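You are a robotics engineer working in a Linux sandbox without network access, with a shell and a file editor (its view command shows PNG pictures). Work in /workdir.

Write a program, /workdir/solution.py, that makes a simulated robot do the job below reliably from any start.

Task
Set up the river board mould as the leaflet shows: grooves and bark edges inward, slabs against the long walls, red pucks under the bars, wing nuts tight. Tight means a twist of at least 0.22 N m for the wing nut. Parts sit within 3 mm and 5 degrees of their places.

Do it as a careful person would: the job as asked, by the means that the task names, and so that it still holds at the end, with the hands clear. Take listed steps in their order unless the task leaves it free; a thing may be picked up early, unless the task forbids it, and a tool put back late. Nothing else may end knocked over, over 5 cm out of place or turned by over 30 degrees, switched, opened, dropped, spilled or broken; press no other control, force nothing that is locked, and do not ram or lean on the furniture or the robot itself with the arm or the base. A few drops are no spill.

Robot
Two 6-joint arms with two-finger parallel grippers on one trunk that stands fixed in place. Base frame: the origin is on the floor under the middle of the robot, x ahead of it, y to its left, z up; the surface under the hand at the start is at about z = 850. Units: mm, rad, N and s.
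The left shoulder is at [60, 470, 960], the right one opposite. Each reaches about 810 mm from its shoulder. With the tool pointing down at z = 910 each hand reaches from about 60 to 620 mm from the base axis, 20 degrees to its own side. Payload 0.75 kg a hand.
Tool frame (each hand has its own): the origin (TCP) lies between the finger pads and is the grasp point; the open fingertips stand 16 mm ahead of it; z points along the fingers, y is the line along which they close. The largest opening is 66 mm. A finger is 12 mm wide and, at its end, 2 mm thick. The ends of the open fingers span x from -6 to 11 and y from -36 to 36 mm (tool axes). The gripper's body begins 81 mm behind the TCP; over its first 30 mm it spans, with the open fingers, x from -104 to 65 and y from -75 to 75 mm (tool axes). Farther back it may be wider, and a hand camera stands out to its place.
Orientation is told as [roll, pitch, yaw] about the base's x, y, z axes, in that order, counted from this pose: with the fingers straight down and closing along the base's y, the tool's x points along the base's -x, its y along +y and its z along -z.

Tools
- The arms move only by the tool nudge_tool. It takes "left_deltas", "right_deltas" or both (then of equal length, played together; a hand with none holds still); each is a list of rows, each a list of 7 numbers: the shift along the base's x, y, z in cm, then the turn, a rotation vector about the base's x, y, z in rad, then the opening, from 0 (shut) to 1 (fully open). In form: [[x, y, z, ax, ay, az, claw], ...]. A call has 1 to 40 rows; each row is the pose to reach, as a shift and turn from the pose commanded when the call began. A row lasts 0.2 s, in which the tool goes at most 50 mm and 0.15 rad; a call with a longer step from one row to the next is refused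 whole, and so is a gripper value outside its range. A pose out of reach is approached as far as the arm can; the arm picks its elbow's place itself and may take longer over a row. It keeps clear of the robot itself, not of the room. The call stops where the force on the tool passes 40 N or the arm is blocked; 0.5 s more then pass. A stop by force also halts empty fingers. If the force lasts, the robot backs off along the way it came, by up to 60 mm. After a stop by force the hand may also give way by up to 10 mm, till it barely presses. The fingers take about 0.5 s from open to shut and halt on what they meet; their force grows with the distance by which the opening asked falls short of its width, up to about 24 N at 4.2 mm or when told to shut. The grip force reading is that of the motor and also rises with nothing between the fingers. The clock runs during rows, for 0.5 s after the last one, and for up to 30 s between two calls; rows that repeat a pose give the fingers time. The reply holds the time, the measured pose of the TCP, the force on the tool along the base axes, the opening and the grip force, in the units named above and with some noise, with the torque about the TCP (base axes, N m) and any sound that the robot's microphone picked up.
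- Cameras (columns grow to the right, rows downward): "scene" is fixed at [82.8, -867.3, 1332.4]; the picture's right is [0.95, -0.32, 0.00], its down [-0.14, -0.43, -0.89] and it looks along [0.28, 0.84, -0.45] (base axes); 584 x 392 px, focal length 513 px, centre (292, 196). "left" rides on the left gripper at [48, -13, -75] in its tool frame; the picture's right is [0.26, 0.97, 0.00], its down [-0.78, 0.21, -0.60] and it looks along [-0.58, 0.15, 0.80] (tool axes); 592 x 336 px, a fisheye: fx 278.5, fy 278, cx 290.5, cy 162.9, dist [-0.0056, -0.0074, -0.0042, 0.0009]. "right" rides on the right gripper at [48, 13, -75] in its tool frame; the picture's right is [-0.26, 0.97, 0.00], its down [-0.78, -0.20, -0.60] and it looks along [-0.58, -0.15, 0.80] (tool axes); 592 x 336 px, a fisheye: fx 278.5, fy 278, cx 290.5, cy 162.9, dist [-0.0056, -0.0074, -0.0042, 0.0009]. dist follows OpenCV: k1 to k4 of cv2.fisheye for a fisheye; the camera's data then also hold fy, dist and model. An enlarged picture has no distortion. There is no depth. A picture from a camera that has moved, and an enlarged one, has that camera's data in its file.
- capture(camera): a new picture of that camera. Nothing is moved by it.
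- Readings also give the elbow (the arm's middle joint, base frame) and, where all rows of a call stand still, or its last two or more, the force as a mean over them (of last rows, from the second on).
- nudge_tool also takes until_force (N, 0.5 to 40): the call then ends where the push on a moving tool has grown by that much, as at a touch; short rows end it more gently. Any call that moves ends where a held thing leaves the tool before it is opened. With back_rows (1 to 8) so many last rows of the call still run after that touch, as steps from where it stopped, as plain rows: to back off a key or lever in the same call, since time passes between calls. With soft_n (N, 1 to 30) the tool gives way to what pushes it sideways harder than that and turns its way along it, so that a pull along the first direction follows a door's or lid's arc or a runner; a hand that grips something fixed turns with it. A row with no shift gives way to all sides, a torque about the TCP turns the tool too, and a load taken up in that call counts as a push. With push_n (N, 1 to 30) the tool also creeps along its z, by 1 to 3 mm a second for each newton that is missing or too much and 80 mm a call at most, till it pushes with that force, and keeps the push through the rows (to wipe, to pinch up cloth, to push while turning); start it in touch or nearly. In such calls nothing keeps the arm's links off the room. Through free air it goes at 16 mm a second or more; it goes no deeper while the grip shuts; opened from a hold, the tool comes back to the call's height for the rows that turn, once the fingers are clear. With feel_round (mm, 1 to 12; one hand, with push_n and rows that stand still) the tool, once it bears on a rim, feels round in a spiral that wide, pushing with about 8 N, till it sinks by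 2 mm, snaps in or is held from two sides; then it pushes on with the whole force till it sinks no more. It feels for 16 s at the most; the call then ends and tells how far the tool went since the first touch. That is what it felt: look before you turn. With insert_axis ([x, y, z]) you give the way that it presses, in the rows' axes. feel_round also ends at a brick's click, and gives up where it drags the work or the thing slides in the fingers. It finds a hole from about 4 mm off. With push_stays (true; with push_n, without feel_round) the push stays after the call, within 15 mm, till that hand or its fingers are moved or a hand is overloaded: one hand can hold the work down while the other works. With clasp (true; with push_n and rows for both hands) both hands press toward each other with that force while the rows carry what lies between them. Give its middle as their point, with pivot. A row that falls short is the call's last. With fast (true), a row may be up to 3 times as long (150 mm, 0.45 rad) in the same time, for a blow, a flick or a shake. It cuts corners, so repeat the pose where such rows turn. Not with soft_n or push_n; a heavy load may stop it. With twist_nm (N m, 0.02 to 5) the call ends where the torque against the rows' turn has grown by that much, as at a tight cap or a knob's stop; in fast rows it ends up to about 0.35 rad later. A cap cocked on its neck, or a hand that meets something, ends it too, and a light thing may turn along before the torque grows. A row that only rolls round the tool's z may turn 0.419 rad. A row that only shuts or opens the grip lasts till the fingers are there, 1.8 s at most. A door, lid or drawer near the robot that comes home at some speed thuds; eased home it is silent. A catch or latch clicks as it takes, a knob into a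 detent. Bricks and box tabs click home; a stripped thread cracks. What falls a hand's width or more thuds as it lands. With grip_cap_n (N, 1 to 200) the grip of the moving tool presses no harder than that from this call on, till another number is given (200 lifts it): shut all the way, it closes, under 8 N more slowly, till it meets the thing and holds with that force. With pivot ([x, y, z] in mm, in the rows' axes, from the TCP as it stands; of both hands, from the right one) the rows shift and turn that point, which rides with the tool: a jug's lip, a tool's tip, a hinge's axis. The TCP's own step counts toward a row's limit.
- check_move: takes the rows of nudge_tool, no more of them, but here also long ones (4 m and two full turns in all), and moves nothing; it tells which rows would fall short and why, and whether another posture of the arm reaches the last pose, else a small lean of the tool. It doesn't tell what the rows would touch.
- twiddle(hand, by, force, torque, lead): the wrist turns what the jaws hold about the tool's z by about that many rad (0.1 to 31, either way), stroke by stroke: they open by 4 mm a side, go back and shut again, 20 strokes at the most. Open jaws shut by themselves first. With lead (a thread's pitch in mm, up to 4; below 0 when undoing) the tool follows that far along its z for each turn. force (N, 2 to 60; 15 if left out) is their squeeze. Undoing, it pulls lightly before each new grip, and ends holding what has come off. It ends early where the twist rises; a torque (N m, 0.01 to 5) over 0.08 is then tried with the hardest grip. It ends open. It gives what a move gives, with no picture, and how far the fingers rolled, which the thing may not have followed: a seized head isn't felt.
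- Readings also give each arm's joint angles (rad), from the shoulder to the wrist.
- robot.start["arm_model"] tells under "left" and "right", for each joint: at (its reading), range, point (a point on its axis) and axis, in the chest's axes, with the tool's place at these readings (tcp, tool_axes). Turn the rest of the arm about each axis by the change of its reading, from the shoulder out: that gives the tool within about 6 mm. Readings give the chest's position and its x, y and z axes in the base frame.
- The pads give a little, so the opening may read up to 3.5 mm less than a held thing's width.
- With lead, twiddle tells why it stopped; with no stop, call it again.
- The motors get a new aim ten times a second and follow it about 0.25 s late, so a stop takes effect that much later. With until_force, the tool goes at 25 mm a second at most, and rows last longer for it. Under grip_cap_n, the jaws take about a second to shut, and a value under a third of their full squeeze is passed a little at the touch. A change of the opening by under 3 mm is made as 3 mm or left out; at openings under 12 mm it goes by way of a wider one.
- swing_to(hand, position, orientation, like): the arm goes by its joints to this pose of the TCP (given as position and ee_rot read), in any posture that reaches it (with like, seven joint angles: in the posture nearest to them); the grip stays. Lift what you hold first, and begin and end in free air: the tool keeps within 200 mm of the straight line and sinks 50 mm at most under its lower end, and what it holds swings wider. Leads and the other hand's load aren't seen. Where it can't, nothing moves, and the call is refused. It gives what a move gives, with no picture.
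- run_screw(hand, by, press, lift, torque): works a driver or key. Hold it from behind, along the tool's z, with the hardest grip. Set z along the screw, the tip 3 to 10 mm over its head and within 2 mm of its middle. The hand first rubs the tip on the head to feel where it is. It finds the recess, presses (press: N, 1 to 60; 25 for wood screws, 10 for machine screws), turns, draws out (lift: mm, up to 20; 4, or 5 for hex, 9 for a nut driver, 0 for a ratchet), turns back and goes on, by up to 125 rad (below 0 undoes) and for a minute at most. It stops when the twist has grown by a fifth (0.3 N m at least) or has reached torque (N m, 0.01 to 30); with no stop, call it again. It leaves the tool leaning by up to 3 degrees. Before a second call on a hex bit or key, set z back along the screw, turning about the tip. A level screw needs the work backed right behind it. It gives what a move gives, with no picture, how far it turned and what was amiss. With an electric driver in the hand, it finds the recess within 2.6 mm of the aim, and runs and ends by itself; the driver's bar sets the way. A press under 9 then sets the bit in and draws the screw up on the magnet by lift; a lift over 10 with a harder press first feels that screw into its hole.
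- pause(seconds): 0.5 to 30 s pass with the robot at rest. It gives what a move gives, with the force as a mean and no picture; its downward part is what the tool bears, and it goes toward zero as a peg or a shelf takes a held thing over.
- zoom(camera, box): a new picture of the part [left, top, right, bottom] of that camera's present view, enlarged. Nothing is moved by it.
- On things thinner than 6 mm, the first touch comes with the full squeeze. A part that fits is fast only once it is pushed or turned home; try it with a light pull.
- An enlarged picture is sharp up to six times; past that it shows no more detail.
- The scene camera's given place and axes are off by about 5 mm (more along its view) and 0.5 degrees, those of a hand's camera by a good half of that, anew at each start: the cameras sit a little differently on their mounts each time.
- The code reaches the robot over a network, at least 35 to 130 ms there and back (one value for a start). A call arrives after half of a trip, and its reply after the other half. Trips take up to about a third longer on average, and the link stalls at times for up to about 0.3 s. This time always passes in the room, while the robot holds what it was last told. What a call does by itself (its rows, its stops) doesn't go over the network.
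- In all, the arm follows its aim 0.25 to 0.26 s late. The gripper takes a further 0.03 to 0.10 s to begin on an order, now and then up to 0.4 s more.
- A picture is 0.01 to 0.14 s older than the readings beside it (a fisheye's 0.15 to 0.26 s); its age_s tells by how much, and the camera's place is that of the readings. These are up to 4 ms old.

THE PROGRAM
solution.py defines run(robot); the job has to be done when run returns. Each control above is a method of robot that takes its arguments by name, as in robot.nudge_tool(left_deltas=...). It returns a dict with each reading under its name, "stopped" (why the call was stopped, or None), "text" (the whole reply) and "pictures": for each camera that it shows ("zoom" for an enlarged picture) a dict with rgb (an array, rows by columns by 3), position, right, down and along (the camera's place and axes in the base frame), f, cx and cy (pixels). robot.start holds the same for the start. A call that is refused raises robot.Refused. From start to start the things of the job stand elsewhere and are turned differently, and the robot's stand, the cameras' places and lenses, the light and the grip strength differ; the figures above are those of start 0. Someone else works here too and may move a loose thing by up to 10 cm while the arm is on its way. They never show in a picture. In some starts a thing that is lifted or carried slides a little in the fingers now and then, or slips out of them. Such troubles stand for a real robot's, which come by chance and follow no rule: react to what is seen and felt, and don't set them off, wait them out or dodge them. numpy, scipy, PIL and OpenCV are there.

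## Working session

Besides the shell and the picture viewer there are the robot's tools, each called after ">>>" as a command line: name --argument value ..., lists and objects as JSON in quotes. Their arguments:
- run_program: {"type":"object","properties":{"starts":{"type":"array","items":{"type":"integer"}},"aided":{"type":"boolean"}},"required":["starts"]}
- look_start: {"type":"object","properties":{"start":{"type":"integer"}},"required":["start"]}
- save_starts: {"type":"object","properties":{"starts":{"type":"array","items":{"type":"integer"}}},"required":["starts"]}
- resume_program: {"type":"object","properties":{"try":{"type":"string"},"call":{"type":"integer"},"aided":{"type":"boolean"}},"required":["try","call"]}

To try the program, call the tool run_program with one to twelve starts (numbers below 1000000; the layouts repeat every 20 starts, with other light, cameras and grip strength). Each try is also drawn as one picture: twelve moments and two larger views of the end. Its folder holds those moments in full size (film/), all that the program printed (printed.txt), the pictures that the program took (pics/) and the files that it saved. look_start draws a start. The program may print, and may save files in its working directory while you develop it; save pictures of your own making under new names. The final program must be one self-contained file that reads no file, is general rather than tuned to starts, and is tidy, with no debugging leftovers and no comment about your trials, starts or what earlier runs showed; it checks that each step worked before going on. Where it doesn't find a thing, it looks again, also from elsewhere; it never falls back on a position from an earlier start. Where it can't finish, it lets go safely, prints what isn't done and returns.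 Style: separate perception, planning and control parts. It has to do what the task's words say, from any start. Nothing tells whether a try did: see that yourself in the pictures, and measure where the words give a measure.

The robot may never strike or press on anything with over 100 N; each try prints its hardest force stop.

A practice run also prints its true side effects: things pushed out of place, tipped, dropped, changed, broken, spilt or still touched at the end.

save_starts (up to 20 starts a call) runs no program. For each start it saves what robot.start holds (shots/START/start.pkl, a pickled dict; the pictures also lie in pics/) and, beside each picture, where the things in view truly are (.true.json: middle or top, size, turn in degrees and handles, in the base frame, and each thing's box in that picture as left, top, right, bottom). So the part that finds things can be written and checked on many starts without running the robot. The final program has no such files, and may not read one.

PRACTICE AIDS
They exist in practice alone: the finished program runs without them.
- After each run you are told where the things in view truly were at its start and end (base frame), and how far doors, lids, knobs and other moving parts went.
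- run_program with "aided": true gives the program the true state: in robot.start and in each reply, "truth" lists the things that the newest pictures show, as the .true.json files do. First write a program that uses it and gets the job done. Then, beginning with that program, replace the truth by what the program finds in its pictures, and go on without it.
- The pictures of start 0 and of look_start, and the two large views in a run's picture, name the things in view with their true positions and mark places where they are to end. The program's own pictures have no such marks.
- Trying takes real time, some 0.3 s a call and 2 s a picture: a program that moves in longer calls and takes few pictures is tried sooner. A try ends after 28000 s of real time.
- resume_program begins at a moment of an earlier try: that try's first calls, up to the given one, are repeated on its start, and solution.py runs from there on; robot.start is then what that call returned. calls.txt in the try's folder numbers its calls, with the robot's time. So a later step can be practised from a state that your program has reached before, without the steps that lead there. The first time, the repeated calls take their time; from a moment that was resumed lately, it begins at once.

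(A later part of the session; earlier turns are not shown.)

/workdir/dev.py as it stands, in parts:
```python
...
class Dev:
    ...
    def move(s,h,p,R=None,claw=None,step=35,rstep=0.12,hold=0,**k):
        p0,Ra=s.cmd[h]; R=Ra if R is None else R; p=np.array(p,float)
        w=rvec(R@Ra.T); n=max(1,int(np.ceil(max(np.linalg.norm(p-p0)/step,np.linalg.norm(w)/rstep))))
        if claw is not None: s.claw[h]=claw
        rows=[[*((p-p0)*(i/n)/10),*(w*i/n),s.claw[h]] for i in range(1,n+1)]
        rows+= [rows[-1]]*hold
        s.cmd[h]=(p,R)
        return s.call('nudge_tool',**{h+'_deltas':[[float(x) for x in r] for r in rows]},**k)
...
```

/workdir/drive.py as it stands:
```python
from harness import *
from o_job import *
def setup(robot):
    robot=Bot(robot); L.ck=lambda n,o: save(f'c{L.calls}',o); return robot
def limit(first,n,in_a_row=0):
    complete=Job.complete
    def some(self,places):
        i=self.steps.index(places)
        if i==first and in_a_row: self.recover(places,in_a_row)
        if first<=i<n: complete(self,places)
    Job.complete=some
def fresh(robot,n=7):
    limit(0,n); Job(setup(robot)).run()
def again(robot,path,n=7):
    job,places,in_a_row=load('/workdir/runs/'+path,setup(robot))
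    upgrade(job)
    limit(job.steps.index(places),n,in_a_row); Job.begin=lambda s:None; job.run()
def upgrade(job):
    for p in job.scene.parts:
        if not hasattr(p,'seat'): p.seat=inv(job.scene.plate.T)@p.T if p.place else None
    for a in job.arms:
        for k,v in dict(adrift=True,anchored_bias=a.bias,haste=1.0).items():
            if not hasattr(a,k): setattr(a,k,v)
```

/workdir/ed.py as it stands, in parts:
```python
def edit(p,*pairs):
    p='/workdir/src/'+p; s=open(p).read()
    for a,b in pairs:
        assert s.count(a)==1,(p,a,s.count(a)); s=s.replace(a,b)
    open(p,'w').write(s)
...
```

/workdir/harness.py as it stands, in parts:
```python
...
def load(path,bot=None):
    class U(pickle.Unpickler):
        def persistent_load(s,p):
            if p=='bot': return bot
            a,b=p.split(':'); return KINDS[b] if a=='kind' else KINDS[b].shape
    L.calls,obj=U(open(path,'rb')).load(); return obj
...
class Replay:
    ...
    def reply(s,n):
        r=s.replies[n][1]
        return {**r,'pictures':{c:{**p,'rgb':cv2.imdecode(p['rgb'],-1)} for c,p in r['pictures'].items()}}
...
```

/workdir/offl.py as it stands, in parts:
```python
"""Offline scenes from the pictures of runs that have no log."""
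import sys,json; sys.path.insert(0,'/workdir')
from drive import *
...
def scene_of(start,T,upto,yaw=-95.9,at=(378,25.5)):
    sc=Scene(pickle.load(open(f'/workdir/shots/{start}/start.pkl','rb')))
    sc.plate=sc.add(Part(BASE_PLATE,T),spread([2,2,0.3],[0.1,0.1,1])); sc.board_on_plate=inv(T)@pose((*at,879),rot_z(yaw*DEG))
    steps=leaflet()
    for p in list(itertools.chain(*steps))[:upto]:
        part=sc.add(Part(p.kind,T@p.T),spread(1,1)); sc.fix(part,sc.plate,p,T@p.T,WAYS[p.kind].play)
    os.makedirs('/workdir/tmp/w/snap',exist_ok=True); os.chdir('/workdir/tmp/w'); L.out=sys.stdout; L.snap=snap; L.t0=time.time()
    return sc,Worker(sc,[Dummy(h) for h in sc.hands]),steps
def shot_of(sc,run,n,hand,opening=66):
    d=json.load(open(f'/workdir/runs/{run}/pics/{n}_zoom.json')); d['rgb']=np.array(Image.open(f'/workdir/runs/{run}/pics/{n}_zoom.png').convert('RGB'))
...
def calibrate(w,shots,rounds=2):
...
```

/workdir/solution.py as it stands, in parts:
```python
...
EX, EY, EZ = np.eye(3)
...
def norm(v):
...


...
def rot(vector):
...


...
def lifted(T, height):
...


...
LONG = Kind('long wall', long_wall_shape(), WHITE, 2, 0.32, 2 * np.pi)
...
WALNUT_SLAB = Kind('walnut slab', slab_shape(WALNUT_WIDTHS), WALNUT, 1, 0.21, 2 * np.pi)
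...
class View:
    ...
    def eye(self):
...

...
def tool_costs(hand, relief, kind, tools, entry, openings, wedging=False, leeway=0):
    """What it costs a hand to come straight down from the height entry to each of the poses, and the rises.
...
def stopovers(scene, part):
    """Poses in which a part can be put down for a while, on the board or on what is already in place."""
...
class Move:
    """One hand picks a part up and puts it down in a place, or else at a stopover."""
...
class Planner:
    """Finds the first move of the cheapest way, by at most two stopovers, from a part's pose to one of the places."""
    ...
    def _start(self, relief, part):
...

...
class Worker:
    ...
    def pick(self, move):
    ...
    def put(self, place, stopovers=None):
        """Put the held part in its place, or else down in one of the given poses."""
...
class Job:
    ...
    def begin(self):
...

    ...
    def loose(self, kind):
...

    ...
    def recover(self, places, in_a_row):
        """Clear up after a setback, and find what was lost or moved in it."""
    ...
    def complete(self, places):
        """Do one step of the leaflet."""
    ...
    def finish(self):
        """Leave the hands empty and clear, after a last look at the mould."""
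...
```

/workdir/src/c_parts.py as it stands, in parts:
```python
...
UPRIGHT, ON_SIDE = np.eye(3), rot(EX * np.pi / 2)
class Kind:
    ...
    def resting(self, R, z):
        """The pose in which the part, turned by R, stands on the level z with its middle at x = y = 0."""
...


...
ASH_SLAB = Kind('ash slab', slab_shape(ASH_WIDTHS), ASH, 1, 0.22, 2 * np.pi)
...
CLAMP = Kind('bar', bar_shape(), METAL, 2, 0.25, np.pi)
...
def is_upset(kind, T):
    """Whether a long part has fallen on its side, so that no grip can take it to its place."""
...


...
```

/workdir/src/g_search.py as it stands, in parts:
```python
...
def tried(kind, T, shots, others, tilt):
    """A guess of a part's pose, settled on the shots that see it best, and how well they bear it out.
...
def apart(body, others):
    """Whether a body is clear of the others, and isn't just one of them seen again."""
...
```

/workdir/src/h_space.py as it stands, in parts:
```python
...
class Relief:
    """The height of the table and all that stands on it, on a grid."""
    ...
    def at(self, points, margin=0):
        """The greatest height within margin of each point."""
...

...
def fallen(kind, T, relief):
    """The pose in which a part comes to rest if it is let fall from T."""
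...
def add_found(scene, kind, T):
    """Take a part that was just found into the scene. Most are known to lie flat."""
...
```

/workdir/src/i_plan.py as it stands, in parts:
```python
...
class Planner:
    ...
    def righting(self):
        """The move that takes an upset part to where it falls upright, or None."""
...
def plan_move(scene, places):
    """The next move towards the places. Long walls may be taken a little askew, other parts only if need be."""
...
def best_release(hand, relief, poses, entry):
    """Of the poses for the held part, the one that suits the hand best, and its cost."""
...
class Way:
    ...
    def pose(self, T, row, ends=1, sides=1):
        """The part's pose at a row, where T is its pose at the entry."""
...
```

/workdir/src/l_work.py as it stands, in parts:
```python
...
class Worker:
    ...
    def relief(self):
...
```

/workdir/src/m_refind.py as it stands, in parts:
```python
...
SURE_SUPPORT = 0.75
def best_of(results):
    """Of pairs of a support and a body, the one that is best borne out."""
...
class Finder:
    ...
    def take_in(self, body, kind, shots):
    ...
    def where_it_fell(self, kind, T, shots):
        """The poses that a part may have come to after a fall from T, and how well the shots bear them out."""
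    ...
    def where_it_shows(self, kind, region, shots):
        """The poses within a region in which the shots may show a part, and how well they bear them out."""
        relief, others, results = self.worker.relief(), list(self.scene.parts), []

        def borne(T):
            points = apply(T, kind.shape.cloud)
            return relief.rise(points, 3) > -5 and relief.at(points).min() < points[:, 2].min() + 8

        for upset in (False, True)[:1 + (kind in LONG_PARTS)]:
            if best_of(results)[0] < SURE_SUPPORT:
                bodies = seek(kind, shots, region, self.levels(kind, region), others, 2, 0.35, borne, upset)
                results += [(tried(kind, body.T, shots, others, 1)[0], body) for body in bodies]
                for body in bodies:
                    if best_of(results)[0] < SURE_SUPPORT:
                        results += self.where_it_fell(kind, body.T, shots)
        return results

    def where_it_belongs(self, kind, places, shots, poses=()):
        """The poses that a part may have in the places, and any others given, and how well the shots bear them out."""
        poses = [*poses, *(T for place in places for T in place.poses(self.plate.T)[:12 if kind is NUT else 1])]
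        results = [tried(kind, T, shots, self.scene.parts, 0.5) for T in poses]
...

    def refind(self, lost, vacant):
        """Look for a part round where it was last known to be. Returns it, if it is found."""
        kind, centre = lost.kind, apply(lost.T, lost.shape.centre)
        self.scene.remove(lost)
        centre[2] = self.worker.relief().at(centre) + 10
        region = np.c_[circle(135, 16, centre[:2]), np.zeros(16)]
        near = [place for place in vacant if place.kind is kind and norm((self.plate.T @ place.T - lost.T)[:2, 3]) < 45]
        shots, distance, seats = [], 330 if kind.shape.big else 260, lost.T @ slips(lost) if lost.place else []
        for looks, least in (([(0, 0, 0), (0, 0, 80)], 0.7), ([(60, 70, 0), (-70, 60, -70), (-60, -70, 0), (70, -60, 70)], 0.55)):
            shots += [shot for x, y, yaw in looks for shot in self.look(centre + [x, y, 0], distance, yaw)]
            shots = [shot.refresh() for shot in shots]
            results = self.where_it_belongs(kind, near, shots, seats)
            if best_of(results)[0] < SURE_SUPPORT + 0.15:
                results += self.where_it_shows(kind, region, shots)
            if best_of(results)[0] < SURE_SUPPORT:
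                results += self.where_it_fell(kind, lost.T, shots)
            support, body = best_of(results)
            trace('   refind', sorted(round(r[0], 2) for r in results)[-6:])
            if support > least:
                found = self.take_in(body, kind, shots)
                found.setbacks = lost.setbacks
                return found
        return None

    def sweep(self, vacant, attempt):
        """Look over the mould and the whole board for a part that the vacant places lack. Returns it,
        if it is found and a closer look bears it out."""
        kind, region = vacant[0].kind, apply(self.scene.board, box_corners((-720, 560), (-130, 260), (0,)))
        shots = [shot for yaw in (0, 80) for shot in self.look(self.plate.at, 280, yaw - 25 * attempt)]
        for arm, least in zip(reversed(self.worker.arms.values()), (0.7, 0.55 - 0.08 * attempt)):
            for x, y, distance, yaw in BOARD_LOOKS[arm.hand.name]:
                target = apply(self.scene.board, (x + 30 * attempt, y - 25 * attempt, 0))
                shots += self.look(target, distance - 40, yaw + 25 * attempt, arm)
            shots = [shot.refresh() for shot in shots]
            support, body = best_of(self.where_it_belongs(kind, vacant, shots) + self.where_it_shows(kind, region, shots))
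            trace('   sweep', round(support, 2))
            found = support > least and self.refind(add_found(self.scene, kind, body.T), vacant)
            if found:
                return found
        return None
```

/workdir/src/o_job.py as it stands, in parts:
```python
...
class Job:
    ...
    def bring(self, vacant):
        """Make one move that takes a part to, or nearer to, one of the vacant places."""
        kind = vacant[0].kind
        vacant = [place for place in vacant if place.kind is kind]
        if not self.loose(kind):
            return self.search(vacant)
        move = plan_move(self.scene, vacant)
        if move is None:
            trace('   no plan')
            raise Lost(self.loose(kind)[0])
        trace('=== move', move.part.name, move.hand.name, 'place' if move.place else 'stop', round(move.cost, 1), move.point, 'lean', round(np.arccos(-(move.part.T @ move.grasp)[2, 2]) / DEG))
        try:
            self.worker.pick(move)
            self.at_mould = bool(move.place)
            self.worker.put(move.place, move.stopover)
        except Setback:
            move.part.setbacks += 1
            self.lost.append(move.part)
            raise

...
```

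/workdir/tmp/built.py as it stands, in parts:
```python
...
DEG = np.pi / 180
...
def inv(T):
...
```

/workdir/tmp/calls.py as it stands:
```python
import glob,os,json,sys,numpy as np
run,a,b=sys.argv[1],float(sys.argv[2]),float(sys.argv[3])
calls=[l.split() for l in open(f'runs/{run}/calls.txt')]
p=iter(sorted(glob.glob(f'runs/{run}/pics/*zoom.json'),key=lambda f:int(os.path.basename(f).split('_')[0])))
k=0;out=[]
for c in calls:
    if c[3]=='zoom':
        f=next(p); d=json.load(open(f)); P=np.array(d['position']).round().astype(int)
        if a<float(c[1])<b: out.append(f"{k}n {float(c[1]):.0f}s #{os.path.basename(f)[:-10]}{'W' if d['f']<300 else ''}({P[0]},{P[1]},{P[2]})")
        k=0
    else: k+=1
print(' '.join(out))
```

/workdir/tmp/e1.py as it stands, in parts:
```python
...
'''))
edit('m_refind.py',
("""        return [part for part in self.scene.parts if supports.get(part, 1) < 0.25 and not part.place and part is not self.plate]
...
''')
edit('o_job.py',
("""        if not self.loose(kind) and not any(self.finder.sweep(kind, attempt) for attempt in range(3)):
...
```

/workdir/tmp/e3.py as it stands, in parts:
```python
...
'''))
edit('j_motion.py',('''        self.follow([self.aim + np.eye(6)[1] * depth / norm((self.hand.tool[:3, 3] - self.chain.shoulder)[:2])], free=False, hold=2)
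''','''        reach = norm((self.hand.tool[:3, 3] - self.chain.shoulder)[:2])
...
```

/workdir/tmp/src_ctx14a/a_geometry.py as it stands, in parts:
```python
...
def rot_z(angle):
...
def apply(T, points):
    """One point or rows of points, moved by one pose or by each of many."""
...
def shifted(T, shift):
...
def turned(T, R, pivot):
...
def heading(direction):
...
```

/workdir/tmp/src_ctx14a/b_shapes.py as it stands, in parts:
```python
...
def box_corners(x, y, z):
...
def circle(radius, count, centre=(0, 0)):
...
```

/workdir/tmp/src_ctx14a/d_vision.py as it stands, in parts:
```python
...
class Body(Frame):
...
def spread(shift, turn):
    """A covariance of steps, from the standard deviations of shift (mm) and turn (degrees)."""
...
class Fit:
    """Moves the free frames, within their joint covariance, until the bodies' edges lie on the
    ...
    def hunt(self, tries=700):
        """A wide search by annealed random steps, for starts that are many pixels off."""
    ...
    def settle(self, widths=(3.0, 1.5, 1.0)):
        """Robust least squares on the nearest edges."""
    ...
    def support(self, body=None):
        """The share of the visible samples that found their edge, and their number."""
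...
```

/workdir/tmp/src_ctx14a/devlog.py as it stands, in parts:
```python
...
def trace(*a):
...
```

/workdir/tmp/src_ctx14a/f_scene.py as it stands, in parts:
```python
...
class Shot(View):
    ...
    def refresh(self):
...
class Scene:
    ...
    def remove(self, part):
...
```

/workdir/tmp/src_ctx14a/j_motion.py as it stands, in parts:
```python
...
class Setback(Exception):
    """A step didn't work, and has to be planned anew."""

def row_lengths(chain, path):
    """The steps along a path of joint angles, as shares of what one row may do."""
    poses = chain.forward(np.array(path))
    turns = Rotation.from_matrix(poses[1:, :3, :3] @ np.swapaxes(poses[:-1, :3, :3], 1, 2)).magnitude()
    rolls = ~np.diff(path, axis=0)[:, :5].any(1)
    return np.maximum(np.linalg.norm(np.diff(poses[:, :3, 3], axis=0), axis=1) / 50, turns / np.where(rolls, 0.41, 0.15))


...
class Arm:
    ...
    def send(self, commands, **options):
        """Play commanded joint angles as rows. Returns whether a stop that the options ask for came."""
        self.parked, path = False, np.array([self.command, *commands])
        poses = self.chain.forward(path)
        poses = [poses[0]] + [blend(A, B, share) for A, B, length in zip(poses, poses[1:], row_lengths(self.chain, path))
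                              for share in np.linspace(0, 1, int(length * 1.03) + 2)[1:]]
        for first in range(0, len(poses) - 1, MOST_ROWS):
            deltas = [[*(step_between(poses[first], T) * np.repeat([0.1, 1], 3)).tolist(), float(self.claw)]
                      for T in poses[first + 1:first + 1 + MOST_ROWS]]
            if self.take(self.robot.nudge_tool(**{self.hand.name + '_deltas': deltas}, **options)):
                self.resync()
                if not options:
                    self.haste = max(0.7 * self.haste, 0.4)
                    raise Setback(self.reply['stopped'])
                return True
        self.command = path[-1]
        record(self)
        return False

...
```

```bash
cd /workdir && cat > tmp/e2.py <<'E'
import sys; sys.path.insert(0,'/workdir')
from ed import *
edit('j_motion.py',('''def row_lengths(''','''class Stopped(Setback):
    """A move was cut short, as the tool met something or lost its load."""


def row_lengths('''),("raise Setback(self.reply['stopped'])","raise Stopped(self.reply['stopped'])"))
edit('o_job.py',("""        except Setback:
            move.part.setbacks += 1
            self.lost.append(move.part)
""","""        except Setback as setback:
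            move.part.setbacks += 1
            self.lost += [move.part] if isinstance(setback, Stopped) else []
"""))
edit('m_refind.py',("def refind(self, lost, vacant):","def refind(self, lost, vacant, leniency=0.0):"),
("            if support > least:\n                found = self.take_in","            if support > least - leniency:\n                found = self.take_in"),
("self.refind(add_found(self.scene, kind, body.T), vacant)","self.refind(add_found(self.scene, kind, body.T), vacant, 0.08 * attempt)"))
E
python3 tmp/e2.py; python3 tmp/calls.py 044_start112 625 720; cat > tmp/o112.py <<'E'
import sys; sys.path.insert(0,'/workdir')
from offl import *
sc,w,steps=scene_of(112,pose((377,26,879),rot_z(-96.2*DEG)),5)
shots=[shot_of(sc,'044_start112',n,0) for n in (355,357,359,362,364,366,368)]
calibrate(w,shots)
F=Finder(w); region=np.c_[circle(135,16,(420,200)),np.zeros(16)]
for some in (shots[1:3],shots[1:]):
    t=time.time()
    res=F.where_it_shows(ASH_SLAB,region,[s.refresh() for s in some])
    print([(round(s,2),apply(b.T,ASH_SLAB.shape.centre).round(),b.T[2,:3].round(2)) for s,b in sorted(res,key=lambda r:-r[0])[:3]],time.time()-t)
p=F.take_in(best_of(res)[1],ASH_SLAB,some)
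print(p.T.round(2))
t=time.time(); m=plan_move(sc,[steps[2][1]]); print(time.time()-t,m.hand.name,m.point,m.closing,m.width,m.opening,m.cost,len(m.stopover),(p.T@m.grasp).round(2))
m.hand.part=p; p.grip=inv(m.grasp)
T,c=best_release(m.hand,Relief(sc.board,[q for q in sc.parts if q is not p]),m.stopover,15); print(T.round(2),c,(T@m.grasp).round(2))
E
python3 tmp/o112.py 2>&1 | cut -c1-260
```

```text
4n 632s #347(384,345,996) 7n 651s #355W(259,34,1146) 1n 655s #357W(309,132,1188) 1n 662s #359W(372,93,1204) 1n 673s #362W(363,204,1186) 1n 680s #364W(322,277,1204) 1n 686s #366W(248,84,1188) 1n 694s #368W(402,67,1197) 2n 714s #372W(448,-198,1102) 1n 718s #374W(423,-247,1128)
[  0.85 997.  ] [  0.87 856.  ] [  0.89 758.  ] [  0.85 616.  ] [  0.85 657.  ] [  0.87 920.  ] [  0.9 822. ] [376.7   25.79 878.99] -96.00721217083631
[368 0s 7r]    seek ash slab * 0.45 0.46 [418. 224. 862.] -6 0
[368 0s 7r]    seek ash slab   0.46 0.4 [419. 221. 874.] -6 0
[368 0s 7r]    seek ash slab   0.54 0.3 [420. 207. 931.] -13 0
[368 0s 7r]    seek ash slab   0.48 0.31 [433. 219. 874.] -6 0
[368 0s 7r]    seek ash slab   0.49 0.3 [440. 200. 931.] -14 0
[368 0s 13r]    seek ash slab * 0.31 0.83 [460. 262. 890.] -21 90
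[368 0s 13r]    seek ash slab   0.31 0.68 [462. 263. 889.] 159 92
[368 0s 13r]    seek ash slab * 0.42 0.37 [421. 243. 890.] 160 84
[368 0s 13r]    seek ash slab   0.43 0.36 [420. 251. 879.] -21 94
[368 0s 13r]    seek ash slab   0.42 0.36 [420. 243. 890.] -20 96
[368 0s 13r]    seek ash slab   0.43 0.36 [420. 251. 879.] 159 86
[368 0s 13r]    seek ash slab   0.43 0.35 [423. 218. 932.] -20 98
[368 0s 13r]    seek ash slab   0.43 0.33 [423. 218. 932.] 160 83
[368 0s 13r]    seek ash slab   0.32 0.3 [295. 182. 947.] -96 84
[368 0s 13r]    seek ash slab   0.31 0.3 [298. 164. 945.] -96 98
[368 0s 13r]    seek ash slab   0.3 0.31 [300. 228. 947.] 84 96
[368 0s 13r]    seek ash slab   0.42 0.26 [423. 225. 878.] -20 91
[368 0s 13r]    seek ash slab   0.32 0.29 [295. 182. 947.] 84 96
[368 0s 13r]    seek ash slab   0.3 0.3 [300. 227. 947.] -96 84
[368 0s 13r]    seek ash slab   0.31 0.27 [297. 165. 946.] 84 79
[368 0s 13r]    seek ash slab   0.42 0.23 [423. 225. 878.] 160 88
[(0.84, array([460., 262., 890.]), array([-0.  ,  1.  , -0.01])), (0.42, array([419., 220., 873.]), array([0.01, 0.02, 1.  ])), (0.41, array([420., 229., 874.]), array([-0.01, -0.03,  1.  ]))] 8.332120656967163
[368 0s 16r]    seek ash slab * 0.35 0.36 [476. 215. 874.] -9 0
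[368 0s 16r]    seek ash slab   0.37 0.34 [423. 221. 874.] -6 0
[368 0s 16r]    seek ash slab   0.37 0.31 [420. 224. 862.] -9 0
[368 0s 16r]    seek ash slab   0.34 0.27 [437. 220. 874.] -9 0
[368 0s 16r]    seek ash slab   0.34 0.27 [421. 234. 891.] 160 0
[368 0s 16r]    seek ash slab   0.32 0.2 [452. 217. 874.] -10 0
[368 0s 25r]    seek ash slab * 0.3 0.86 [459. 263. 890.] 159 92
[368 0s 25r]    seek ash slab   0.3 0.74 [459. 264. 887.] -21 92
[368 0s 25r]    seek ash slab * 0.3 0.37 [434. 205. 906.] -6 94
[368 0s 25r]    seek ash slab   0.3 0.35 [434. 205. 906.] 174 86
[368 0s 25r]    seek ash slab   0.32 0.31 [429. 240. 890.] -19 96
[368 0s 25r]    seek ash slab   0.35 0.28 [424. 249. 879.] 159 86
[368 0s 25r]    seek ash slab   0.35 0.28 [425. 249. 879.] -21 94
[368 0s 25r]    seek ash slab   0.32 0.27 [427. 240. 890.] 161 85
[368 0s 25r]    seek ash slab   0.31 0.27 [424. 220. 931.] 160 84
[368 0s 25r]    seek ash slab   0.31 0.25 [423. 221. 930.] -21 95
[(0.86, array([459., 263., 890.]), array([ 0.  ,  1.  , -0.03])), (0.4, array([474., 215., 874.]), array([0.02, 0.03, 1.  ])), (0.38, array([476., 215., 874.]), array([-0.,  0.,  1.]))] 11.743959903717041
[368 0s 25r]    found ash slab [454.41 251.51 885.42] 158.78406086138455 [ 0.36  0.93 -0.  ]
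[368 0s 26r]    fit left [   0.88 1022.  ] [ 0.01 -0.31  0.04  0.04  0.01  0.02] ['plate 0.53', 'long wall 0.97', 'long wall 0.86', 'end wall 0.76', 'walnut slab 0.51', 'ash slab 0.91']
[368 0s 26r]    fit left [  0.89 872.  ] [-0.19  0.05 -0.08 -0.02 -0.05 -0.03] ['plate 0.85', 'long wall 0.79', 'long wall 0.85', 'end wall 0.78', 'walnut slab 0.49', 'ash slab 0.93']
[368 0s 26r]    fit left [  0.87 807.  ] [ 0.25  0.22  0.   -0.03 -0.    0.03] ['plate 0.51', 'long wall 0.82', 'long wall 0.79', 'end wall 0.66', 'walnut slab 0.92', 'ash slab 0.88']
[368 0s 26r]    fit left [  0.84 797.  ] [ 0.12  0.31  0.13 -0.02  0.03 -0.02] ['plate 0.62', 'long wall 0.85', 'long wall 0.77', 'end wall 0.94', 'end wall 0.95', 'walnut slab 0.69', 'ash slab 0.84']
[368 0s 27r]    fit left [   0.87 1034.  ] [-0.1  -0.04  0.05 -0.03  0.04 -0.01] ['plate 0.56', 'long wall 0.95', 'long wall 0.89', 'end wall 0.93', 'end wall 0.85', 'walnut slab 0.81', 'ash slab 0.86']
[368 0s 27r]    fit left [  0.91 982.  ] [-0.01  0.08  0.09  0.    0.03  0.01] ['plate 0.75', 'long wall 1.00', 'long wall 0.89', 'end wall 0.93', 'end wall 0.94', 'walnut slab 0.80', 'ash slab 0.89']
[[ -0.93   0.     0.36 454.32]
 [  0.36   0.     0.93 250.8 ]
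 [  0.     1.    -0.   885.43]
 [  0.     0.     0.     1.  ]]
0.6006929874420166 left [-0.  11.3 12.5] [-0. -0.  1.] 25.0 39.0 0.5373657670521128 102 [[ -0.92   0.36  -0.16 464.02]
 [  0.36   0.93   0.06 260.44]
 [  0.17  -0.    -0.98 907.93]
 [  0.     0.     0.     1.  ]]
[[ -0.81  -0.38   0.45 418.85]
 [  0.59  -0.52   0.62 364.58]
 [  0.     0.76   0.65 879.68]
 [  0.     0.     0.     1.  ]] 1.6029588067207685 [[ -0.86   0.45   0.23 420.36]
 [  0.49   0.62   0.62 357.24]
 [  0.13   0.65  -0.75 904.92]
 [  0.     0.     0.     1.  ]]
```

```bash
cd /workdir && cat > tmp/o112.py <<'E'
import sys; sys.path.insert(0,'/workdir')
from offl import *
sc,w,steps=scene_of(112,pose((377,26,879),rot_z(-96.2*DEG)),5)
shots=[shot_of(sc,'044_start112',n,0) for n in (355,357,359,362,364,366,368)]
calibrate(w,shots); shots=[s.refresh() for s in shots]
K=ASH_SLAB; relief=w.relief()
for some in [[s] for s in shots]+[shots[1:3],shots[1:]]:
    out=[]
    for yaw in (159,-21):
        T=fallen(K,shifted(K.resting(rot_z(yaw*DEG)@ON_SIDE,862),[460,262,0]),relief)
        a=tried(K,T,some,sc.parts,1)[0]
        b=Body('x',K.shape,T); f=Fit(some,[b],[b],spread([1.5,1.5,0.5],[0.5,0.3,1]),sc.parts).hunt(300).settle()
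        out+=[round(a,2),round(f.support()[0],2),'|']
    print(out)
E
python3 tmp/o112.py 2>&1 | cut -c1-260
```

```text
[  0.85 997.  ] [  0.87 856.  ] [  0.89 758.  ] [  0.85 616.  ] [  0.85 657.  ] [  0.87 920.  ] [  0.9 822. ] [376.7   25.79 878.99] -96.00721217083631
[np.float64(0.0), 0.82, '|', np.float64(0.0), 0.69, '|']
[0.92, 0.9, '|', 0.83, 0.84, '|']
[0.98, 0.86, '|', 0.92, 0.89, '|']
[0.89, 0.9, '|', 0.78, 0.85, '|']
[0.91, 0.82, '|', 0.86, 0.81, '|']
[np.float64(0.0), 0.89, '|', np.float64(0.0), 0.75, '|']
[0.91, 0.91, '|', 0.88, 0.84, '|']
[0.94, 0.94, '|', 0.84, 0.85, '|']
[0.88, 0.88, '|', 0.81, 0.82, '|']
```

```bash
cd /workdir && cat > tmp/e3.py <<'E'
import sys; sys.path.insert(0,'/workdir')
from ed import *
edit('m_refind.py',("""                for body in bodies:
                    if best_of(results)[0] < SURE_SUPPORT:
                        results += self.where_it_fell(kind, body.T, shots)
        return results
""","""                for body in bodies:
                    if upset:
                        poses = [turned(body.T, rot_z(yaw), apply(body.T, kind.shape.centre)) for yaw in (0, np.pi)]
                        results += [tried(kind, fallen(kind, T, relief), shots, others, 1) for T in poses]
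                    elif best_of(results)[0] < SURE_SUPPORT:
                        results += self.where_it_fell(kind, body.T, shots)
        return [(support, body) for support, body in results if apart(body, others)]
"""))
E
python3 tmp/e3.py; cat > tmp/o112.py <<'E'
import sys; sys.path.insert(0,'/workdir')
from offl import *
sc,w,steps=scene_of(112,pose((377,26,879),rot_z(-96.2*DEG)),5)
shots=[shot_of(sc,'044_start112',n,0) for n in (355,357,359,362,364,366,368)]
calibrate(w,shots); L.out=open(os.devnull,'w')
F=Finder(w); region=np.c_[circle(135,16,(420,200)),np.zeros(16)]
for some in (shots[1:3],shots[3:5],shots[1:]):
    t=time.time()
    res=F.where_it_shows(ASH_SLAB,region,[s.refresh() for s in some])
    print([(round(s,2),apply(b.T,ASH_SLAB.shape.centre).round(),round(heading(b.T[:3,0])/DEG)) for s,b in sorted(res,key=lambda r:-r[0])[:4]],time.time()-t)
E
python3 tmp/o112.py 2>&1 | cut -c1-260; cat > tmp/o118.py <<'E'
import sys; sys.path.insert(0,'/workdir')
from offl import *
sc,w,steps=scene_of(118,pose((372.5,20,879),rot_z(-94.2*DEG)),12)
shots=[shot_of(sc,'044_start118',n,1) for n in (628,630,632,634,636,638,640,642,644,646,649,651)]+[shot_of(sc,'044_start118',n,0) for n in (591,593,595)]
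calibrate(w,shots)
F=Finder(w); lost=[p for p in sc.parts if p.kind is CLAMP and p.at[1]>0][0]
sc.remove(lost); region = apply(sc.board, box_corners((-720, 560), (-130, 260), (0,)))
two=[s.refresh() for s in shots[6:]]; t=time.time()
for name,res in (('shows',F.where_it_shows(CLAMP,region,two)),('belongs',F.where_it_belongs(CLAMP,[lost.place],two))):
    print(name,[(round(s,2),b.at.round()) for s,b in sorted(res,key=lambda r:-r[0])[:3]],time.time()-t)
E
python3 tmp/o118.py 2>&1 | cut -c1-200 | tail -14
```

```text
[  0.85 997.  ] [  0.87 856.  ] [  0.89 758.  ] [  0.85 616.  ] [  0.85 657.  ] [  0.87 920.  ] [  0.9 822. ] [376.7   25.79 878.99] -96.00721217083631
[(0.94, array([459., 263., 890.]), 159), (0.84, array([459., 262., 890.]), -21), (0.84, array([460., 262., 890.]), -21), (0.42, array([419., 220., 873.]), -5)] 10.33060884475708
[(0.86, array([459., 263., 891.]), 159), (0.83, array([459., 264., 890.]), 159), (0.75, array([460., 264., 890.]), -21), (0.49, array([424., 221., 874.]), -6)] 8.175765037536621
[(0.87, array([459., 263., 890.]), 159), (0.86, array([459., 263., 890.]), 159), (0.81, array([459., 262., 891.]), -21), (0.4, array([474., 215., 874.]), -6)] 13.761462450027466
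[  0.83 902.  ] [   0.79 1033.  ] [   0.88 1239.  ] [   0.84 1073.  ] [  0.78 658.  ] [  0.82 722.  ] [  0.8 507. ] [  0.83 354.  ] [  0.71 125.  ] [  0.77 125.  ] [  0.83 125.  ] [  0.77 423.  ] [   
[595 0s 23r]    seek bar   0.71 0.44 [359. -52. 943.] 175 0
[595 0s 36r]    seek bar * 0.69 0.39 [ 618. -163.  862.] 92 91
[595 0s 36r]    seek bar   0.67 0.38 [ 608. -113.  876.] 92 91
[595 0s 36r]    seek bar   0.69 0.36 [619. -91. 862.] 94 89
[595 0s 36r]    seek bar   0.69 0.35 [ 617. -164.  863.] 91 89
[595 0s 36r]    seek bar   0.67 0.36 [ 608. -113.  876.] 92 89
[595 0s 36r]    seek bar   0.72 0.34 [ 622. -113.  863.] 94 93
[595 0s 36r]    seek bar   0.72 0.32 [ 622. -114.  863.] 93 87
[595 0s 36r]    seek bar   0.69 0.33 [619. -91. 862.] 94 91
shows [(0.4, array([ 610., -164.,  863.])), (0.23, array([ 609., -163.,  900.])), (0.22, array([ 627., -162.,  900.]))] 20.215923309326172
belongs [(0.94, array([377.,  98., 919.]))] 20.21636962890625
```

```bash
cd /workdir && cat > tmp/t_upset.py <<'E'
from drive import *
def upset(job,kind,angle,seed):
    sc=job.scene; place=next(p for s in job.steps for p in s if p.kind is kind)
    for part in sorted(job.loose(kind),key=lambda p:norm(p.at-sc.plate.at)):
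        start=Planner(sc,kind,[place],24*(kind is LONG))._start(Relief(sc.board,sc.parts),part)
        relief=Relief(sc.board,[p for p in sc.parts if p is not part]); flat=stopovers(sc,part); c=kind.shape.corners
        flat=flat[flat[:,2,3]<sc.plate.at[2]+2]
        side=(1,-1)[seed%2]
        poses=lifted(flat@turned(np.eye(4),rot(EX*side*angle*DEG),EY*side*(side*c[:,1]).min()),0 if kind is LONG else 4)
        if kind is LONG: poses=poses[np.abs(apply(inv(sc.plate.T),poses[:,:3,3])[:,1])<60]
        for choice in np.argsort(start.costs)[:30]:
            move=Move(part,sc.hands,start,choice,None,poses,0)
            if np.isfinite(start.costs[choice]) and np.isfinite(tool_costs(move.hand,relief,kind,poses@move.grasp,15,np.full(len(poses),move.width+5),leeway=1)[0]).any():
                trace('=== upsetting',kind.name)
                try: job.worker.pick(move); job.worker.put(None,poses)
                except Setback as s: trace('!!!',s); job.lost=[part]
                return
    trace('=== cannot upset')
def run(robot):
    start=int(os.getcwd().split('start')[-1])
    job=Job(setup(robot)); job.begin()
    kind,angle={0:(LONG,48),1:(LONG,48),3:(LONG,48),7:(LONG,48),2:(CLAMP,67),4:(CLAMP,67),6:(WALNUT_SLAB,69),9:(WALNUT_SLAB,69)}[start]
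    upset(job,kind,angle,start//2)
    places=next(s for s in job.steps if s[0].kind is kind)
    job.recover(places,1)
    trace('=== state',[(p.name,p.T[2,:3].round(2)) for p in job.loose(kind)])
    if kind is LONG: job.complete(places)
    else:
        for _ in range(3):
            bad=[p for p in job.loose(kind) if is_upset(kind,p.T)]
            move=bad and Planner(job.scene,kind,places[:1],0).righting()
            trace('=== righting',bool(bad),bool(move))
            if not move: break
            try: job.worker.pick(move); job.worker.put(None,move.stopover)
            except Setback as s: trace('!!!',s); job.lost=[move.part]
            job.recover(places,1)
    trace('=== state',[(p.name,p.T[2,:3].round(2)) for p in job.scene.parts if p.kind is kind])
    job.finish()
E
cp tmp/t_upset.py solution.py
```

```text
(no output)
```

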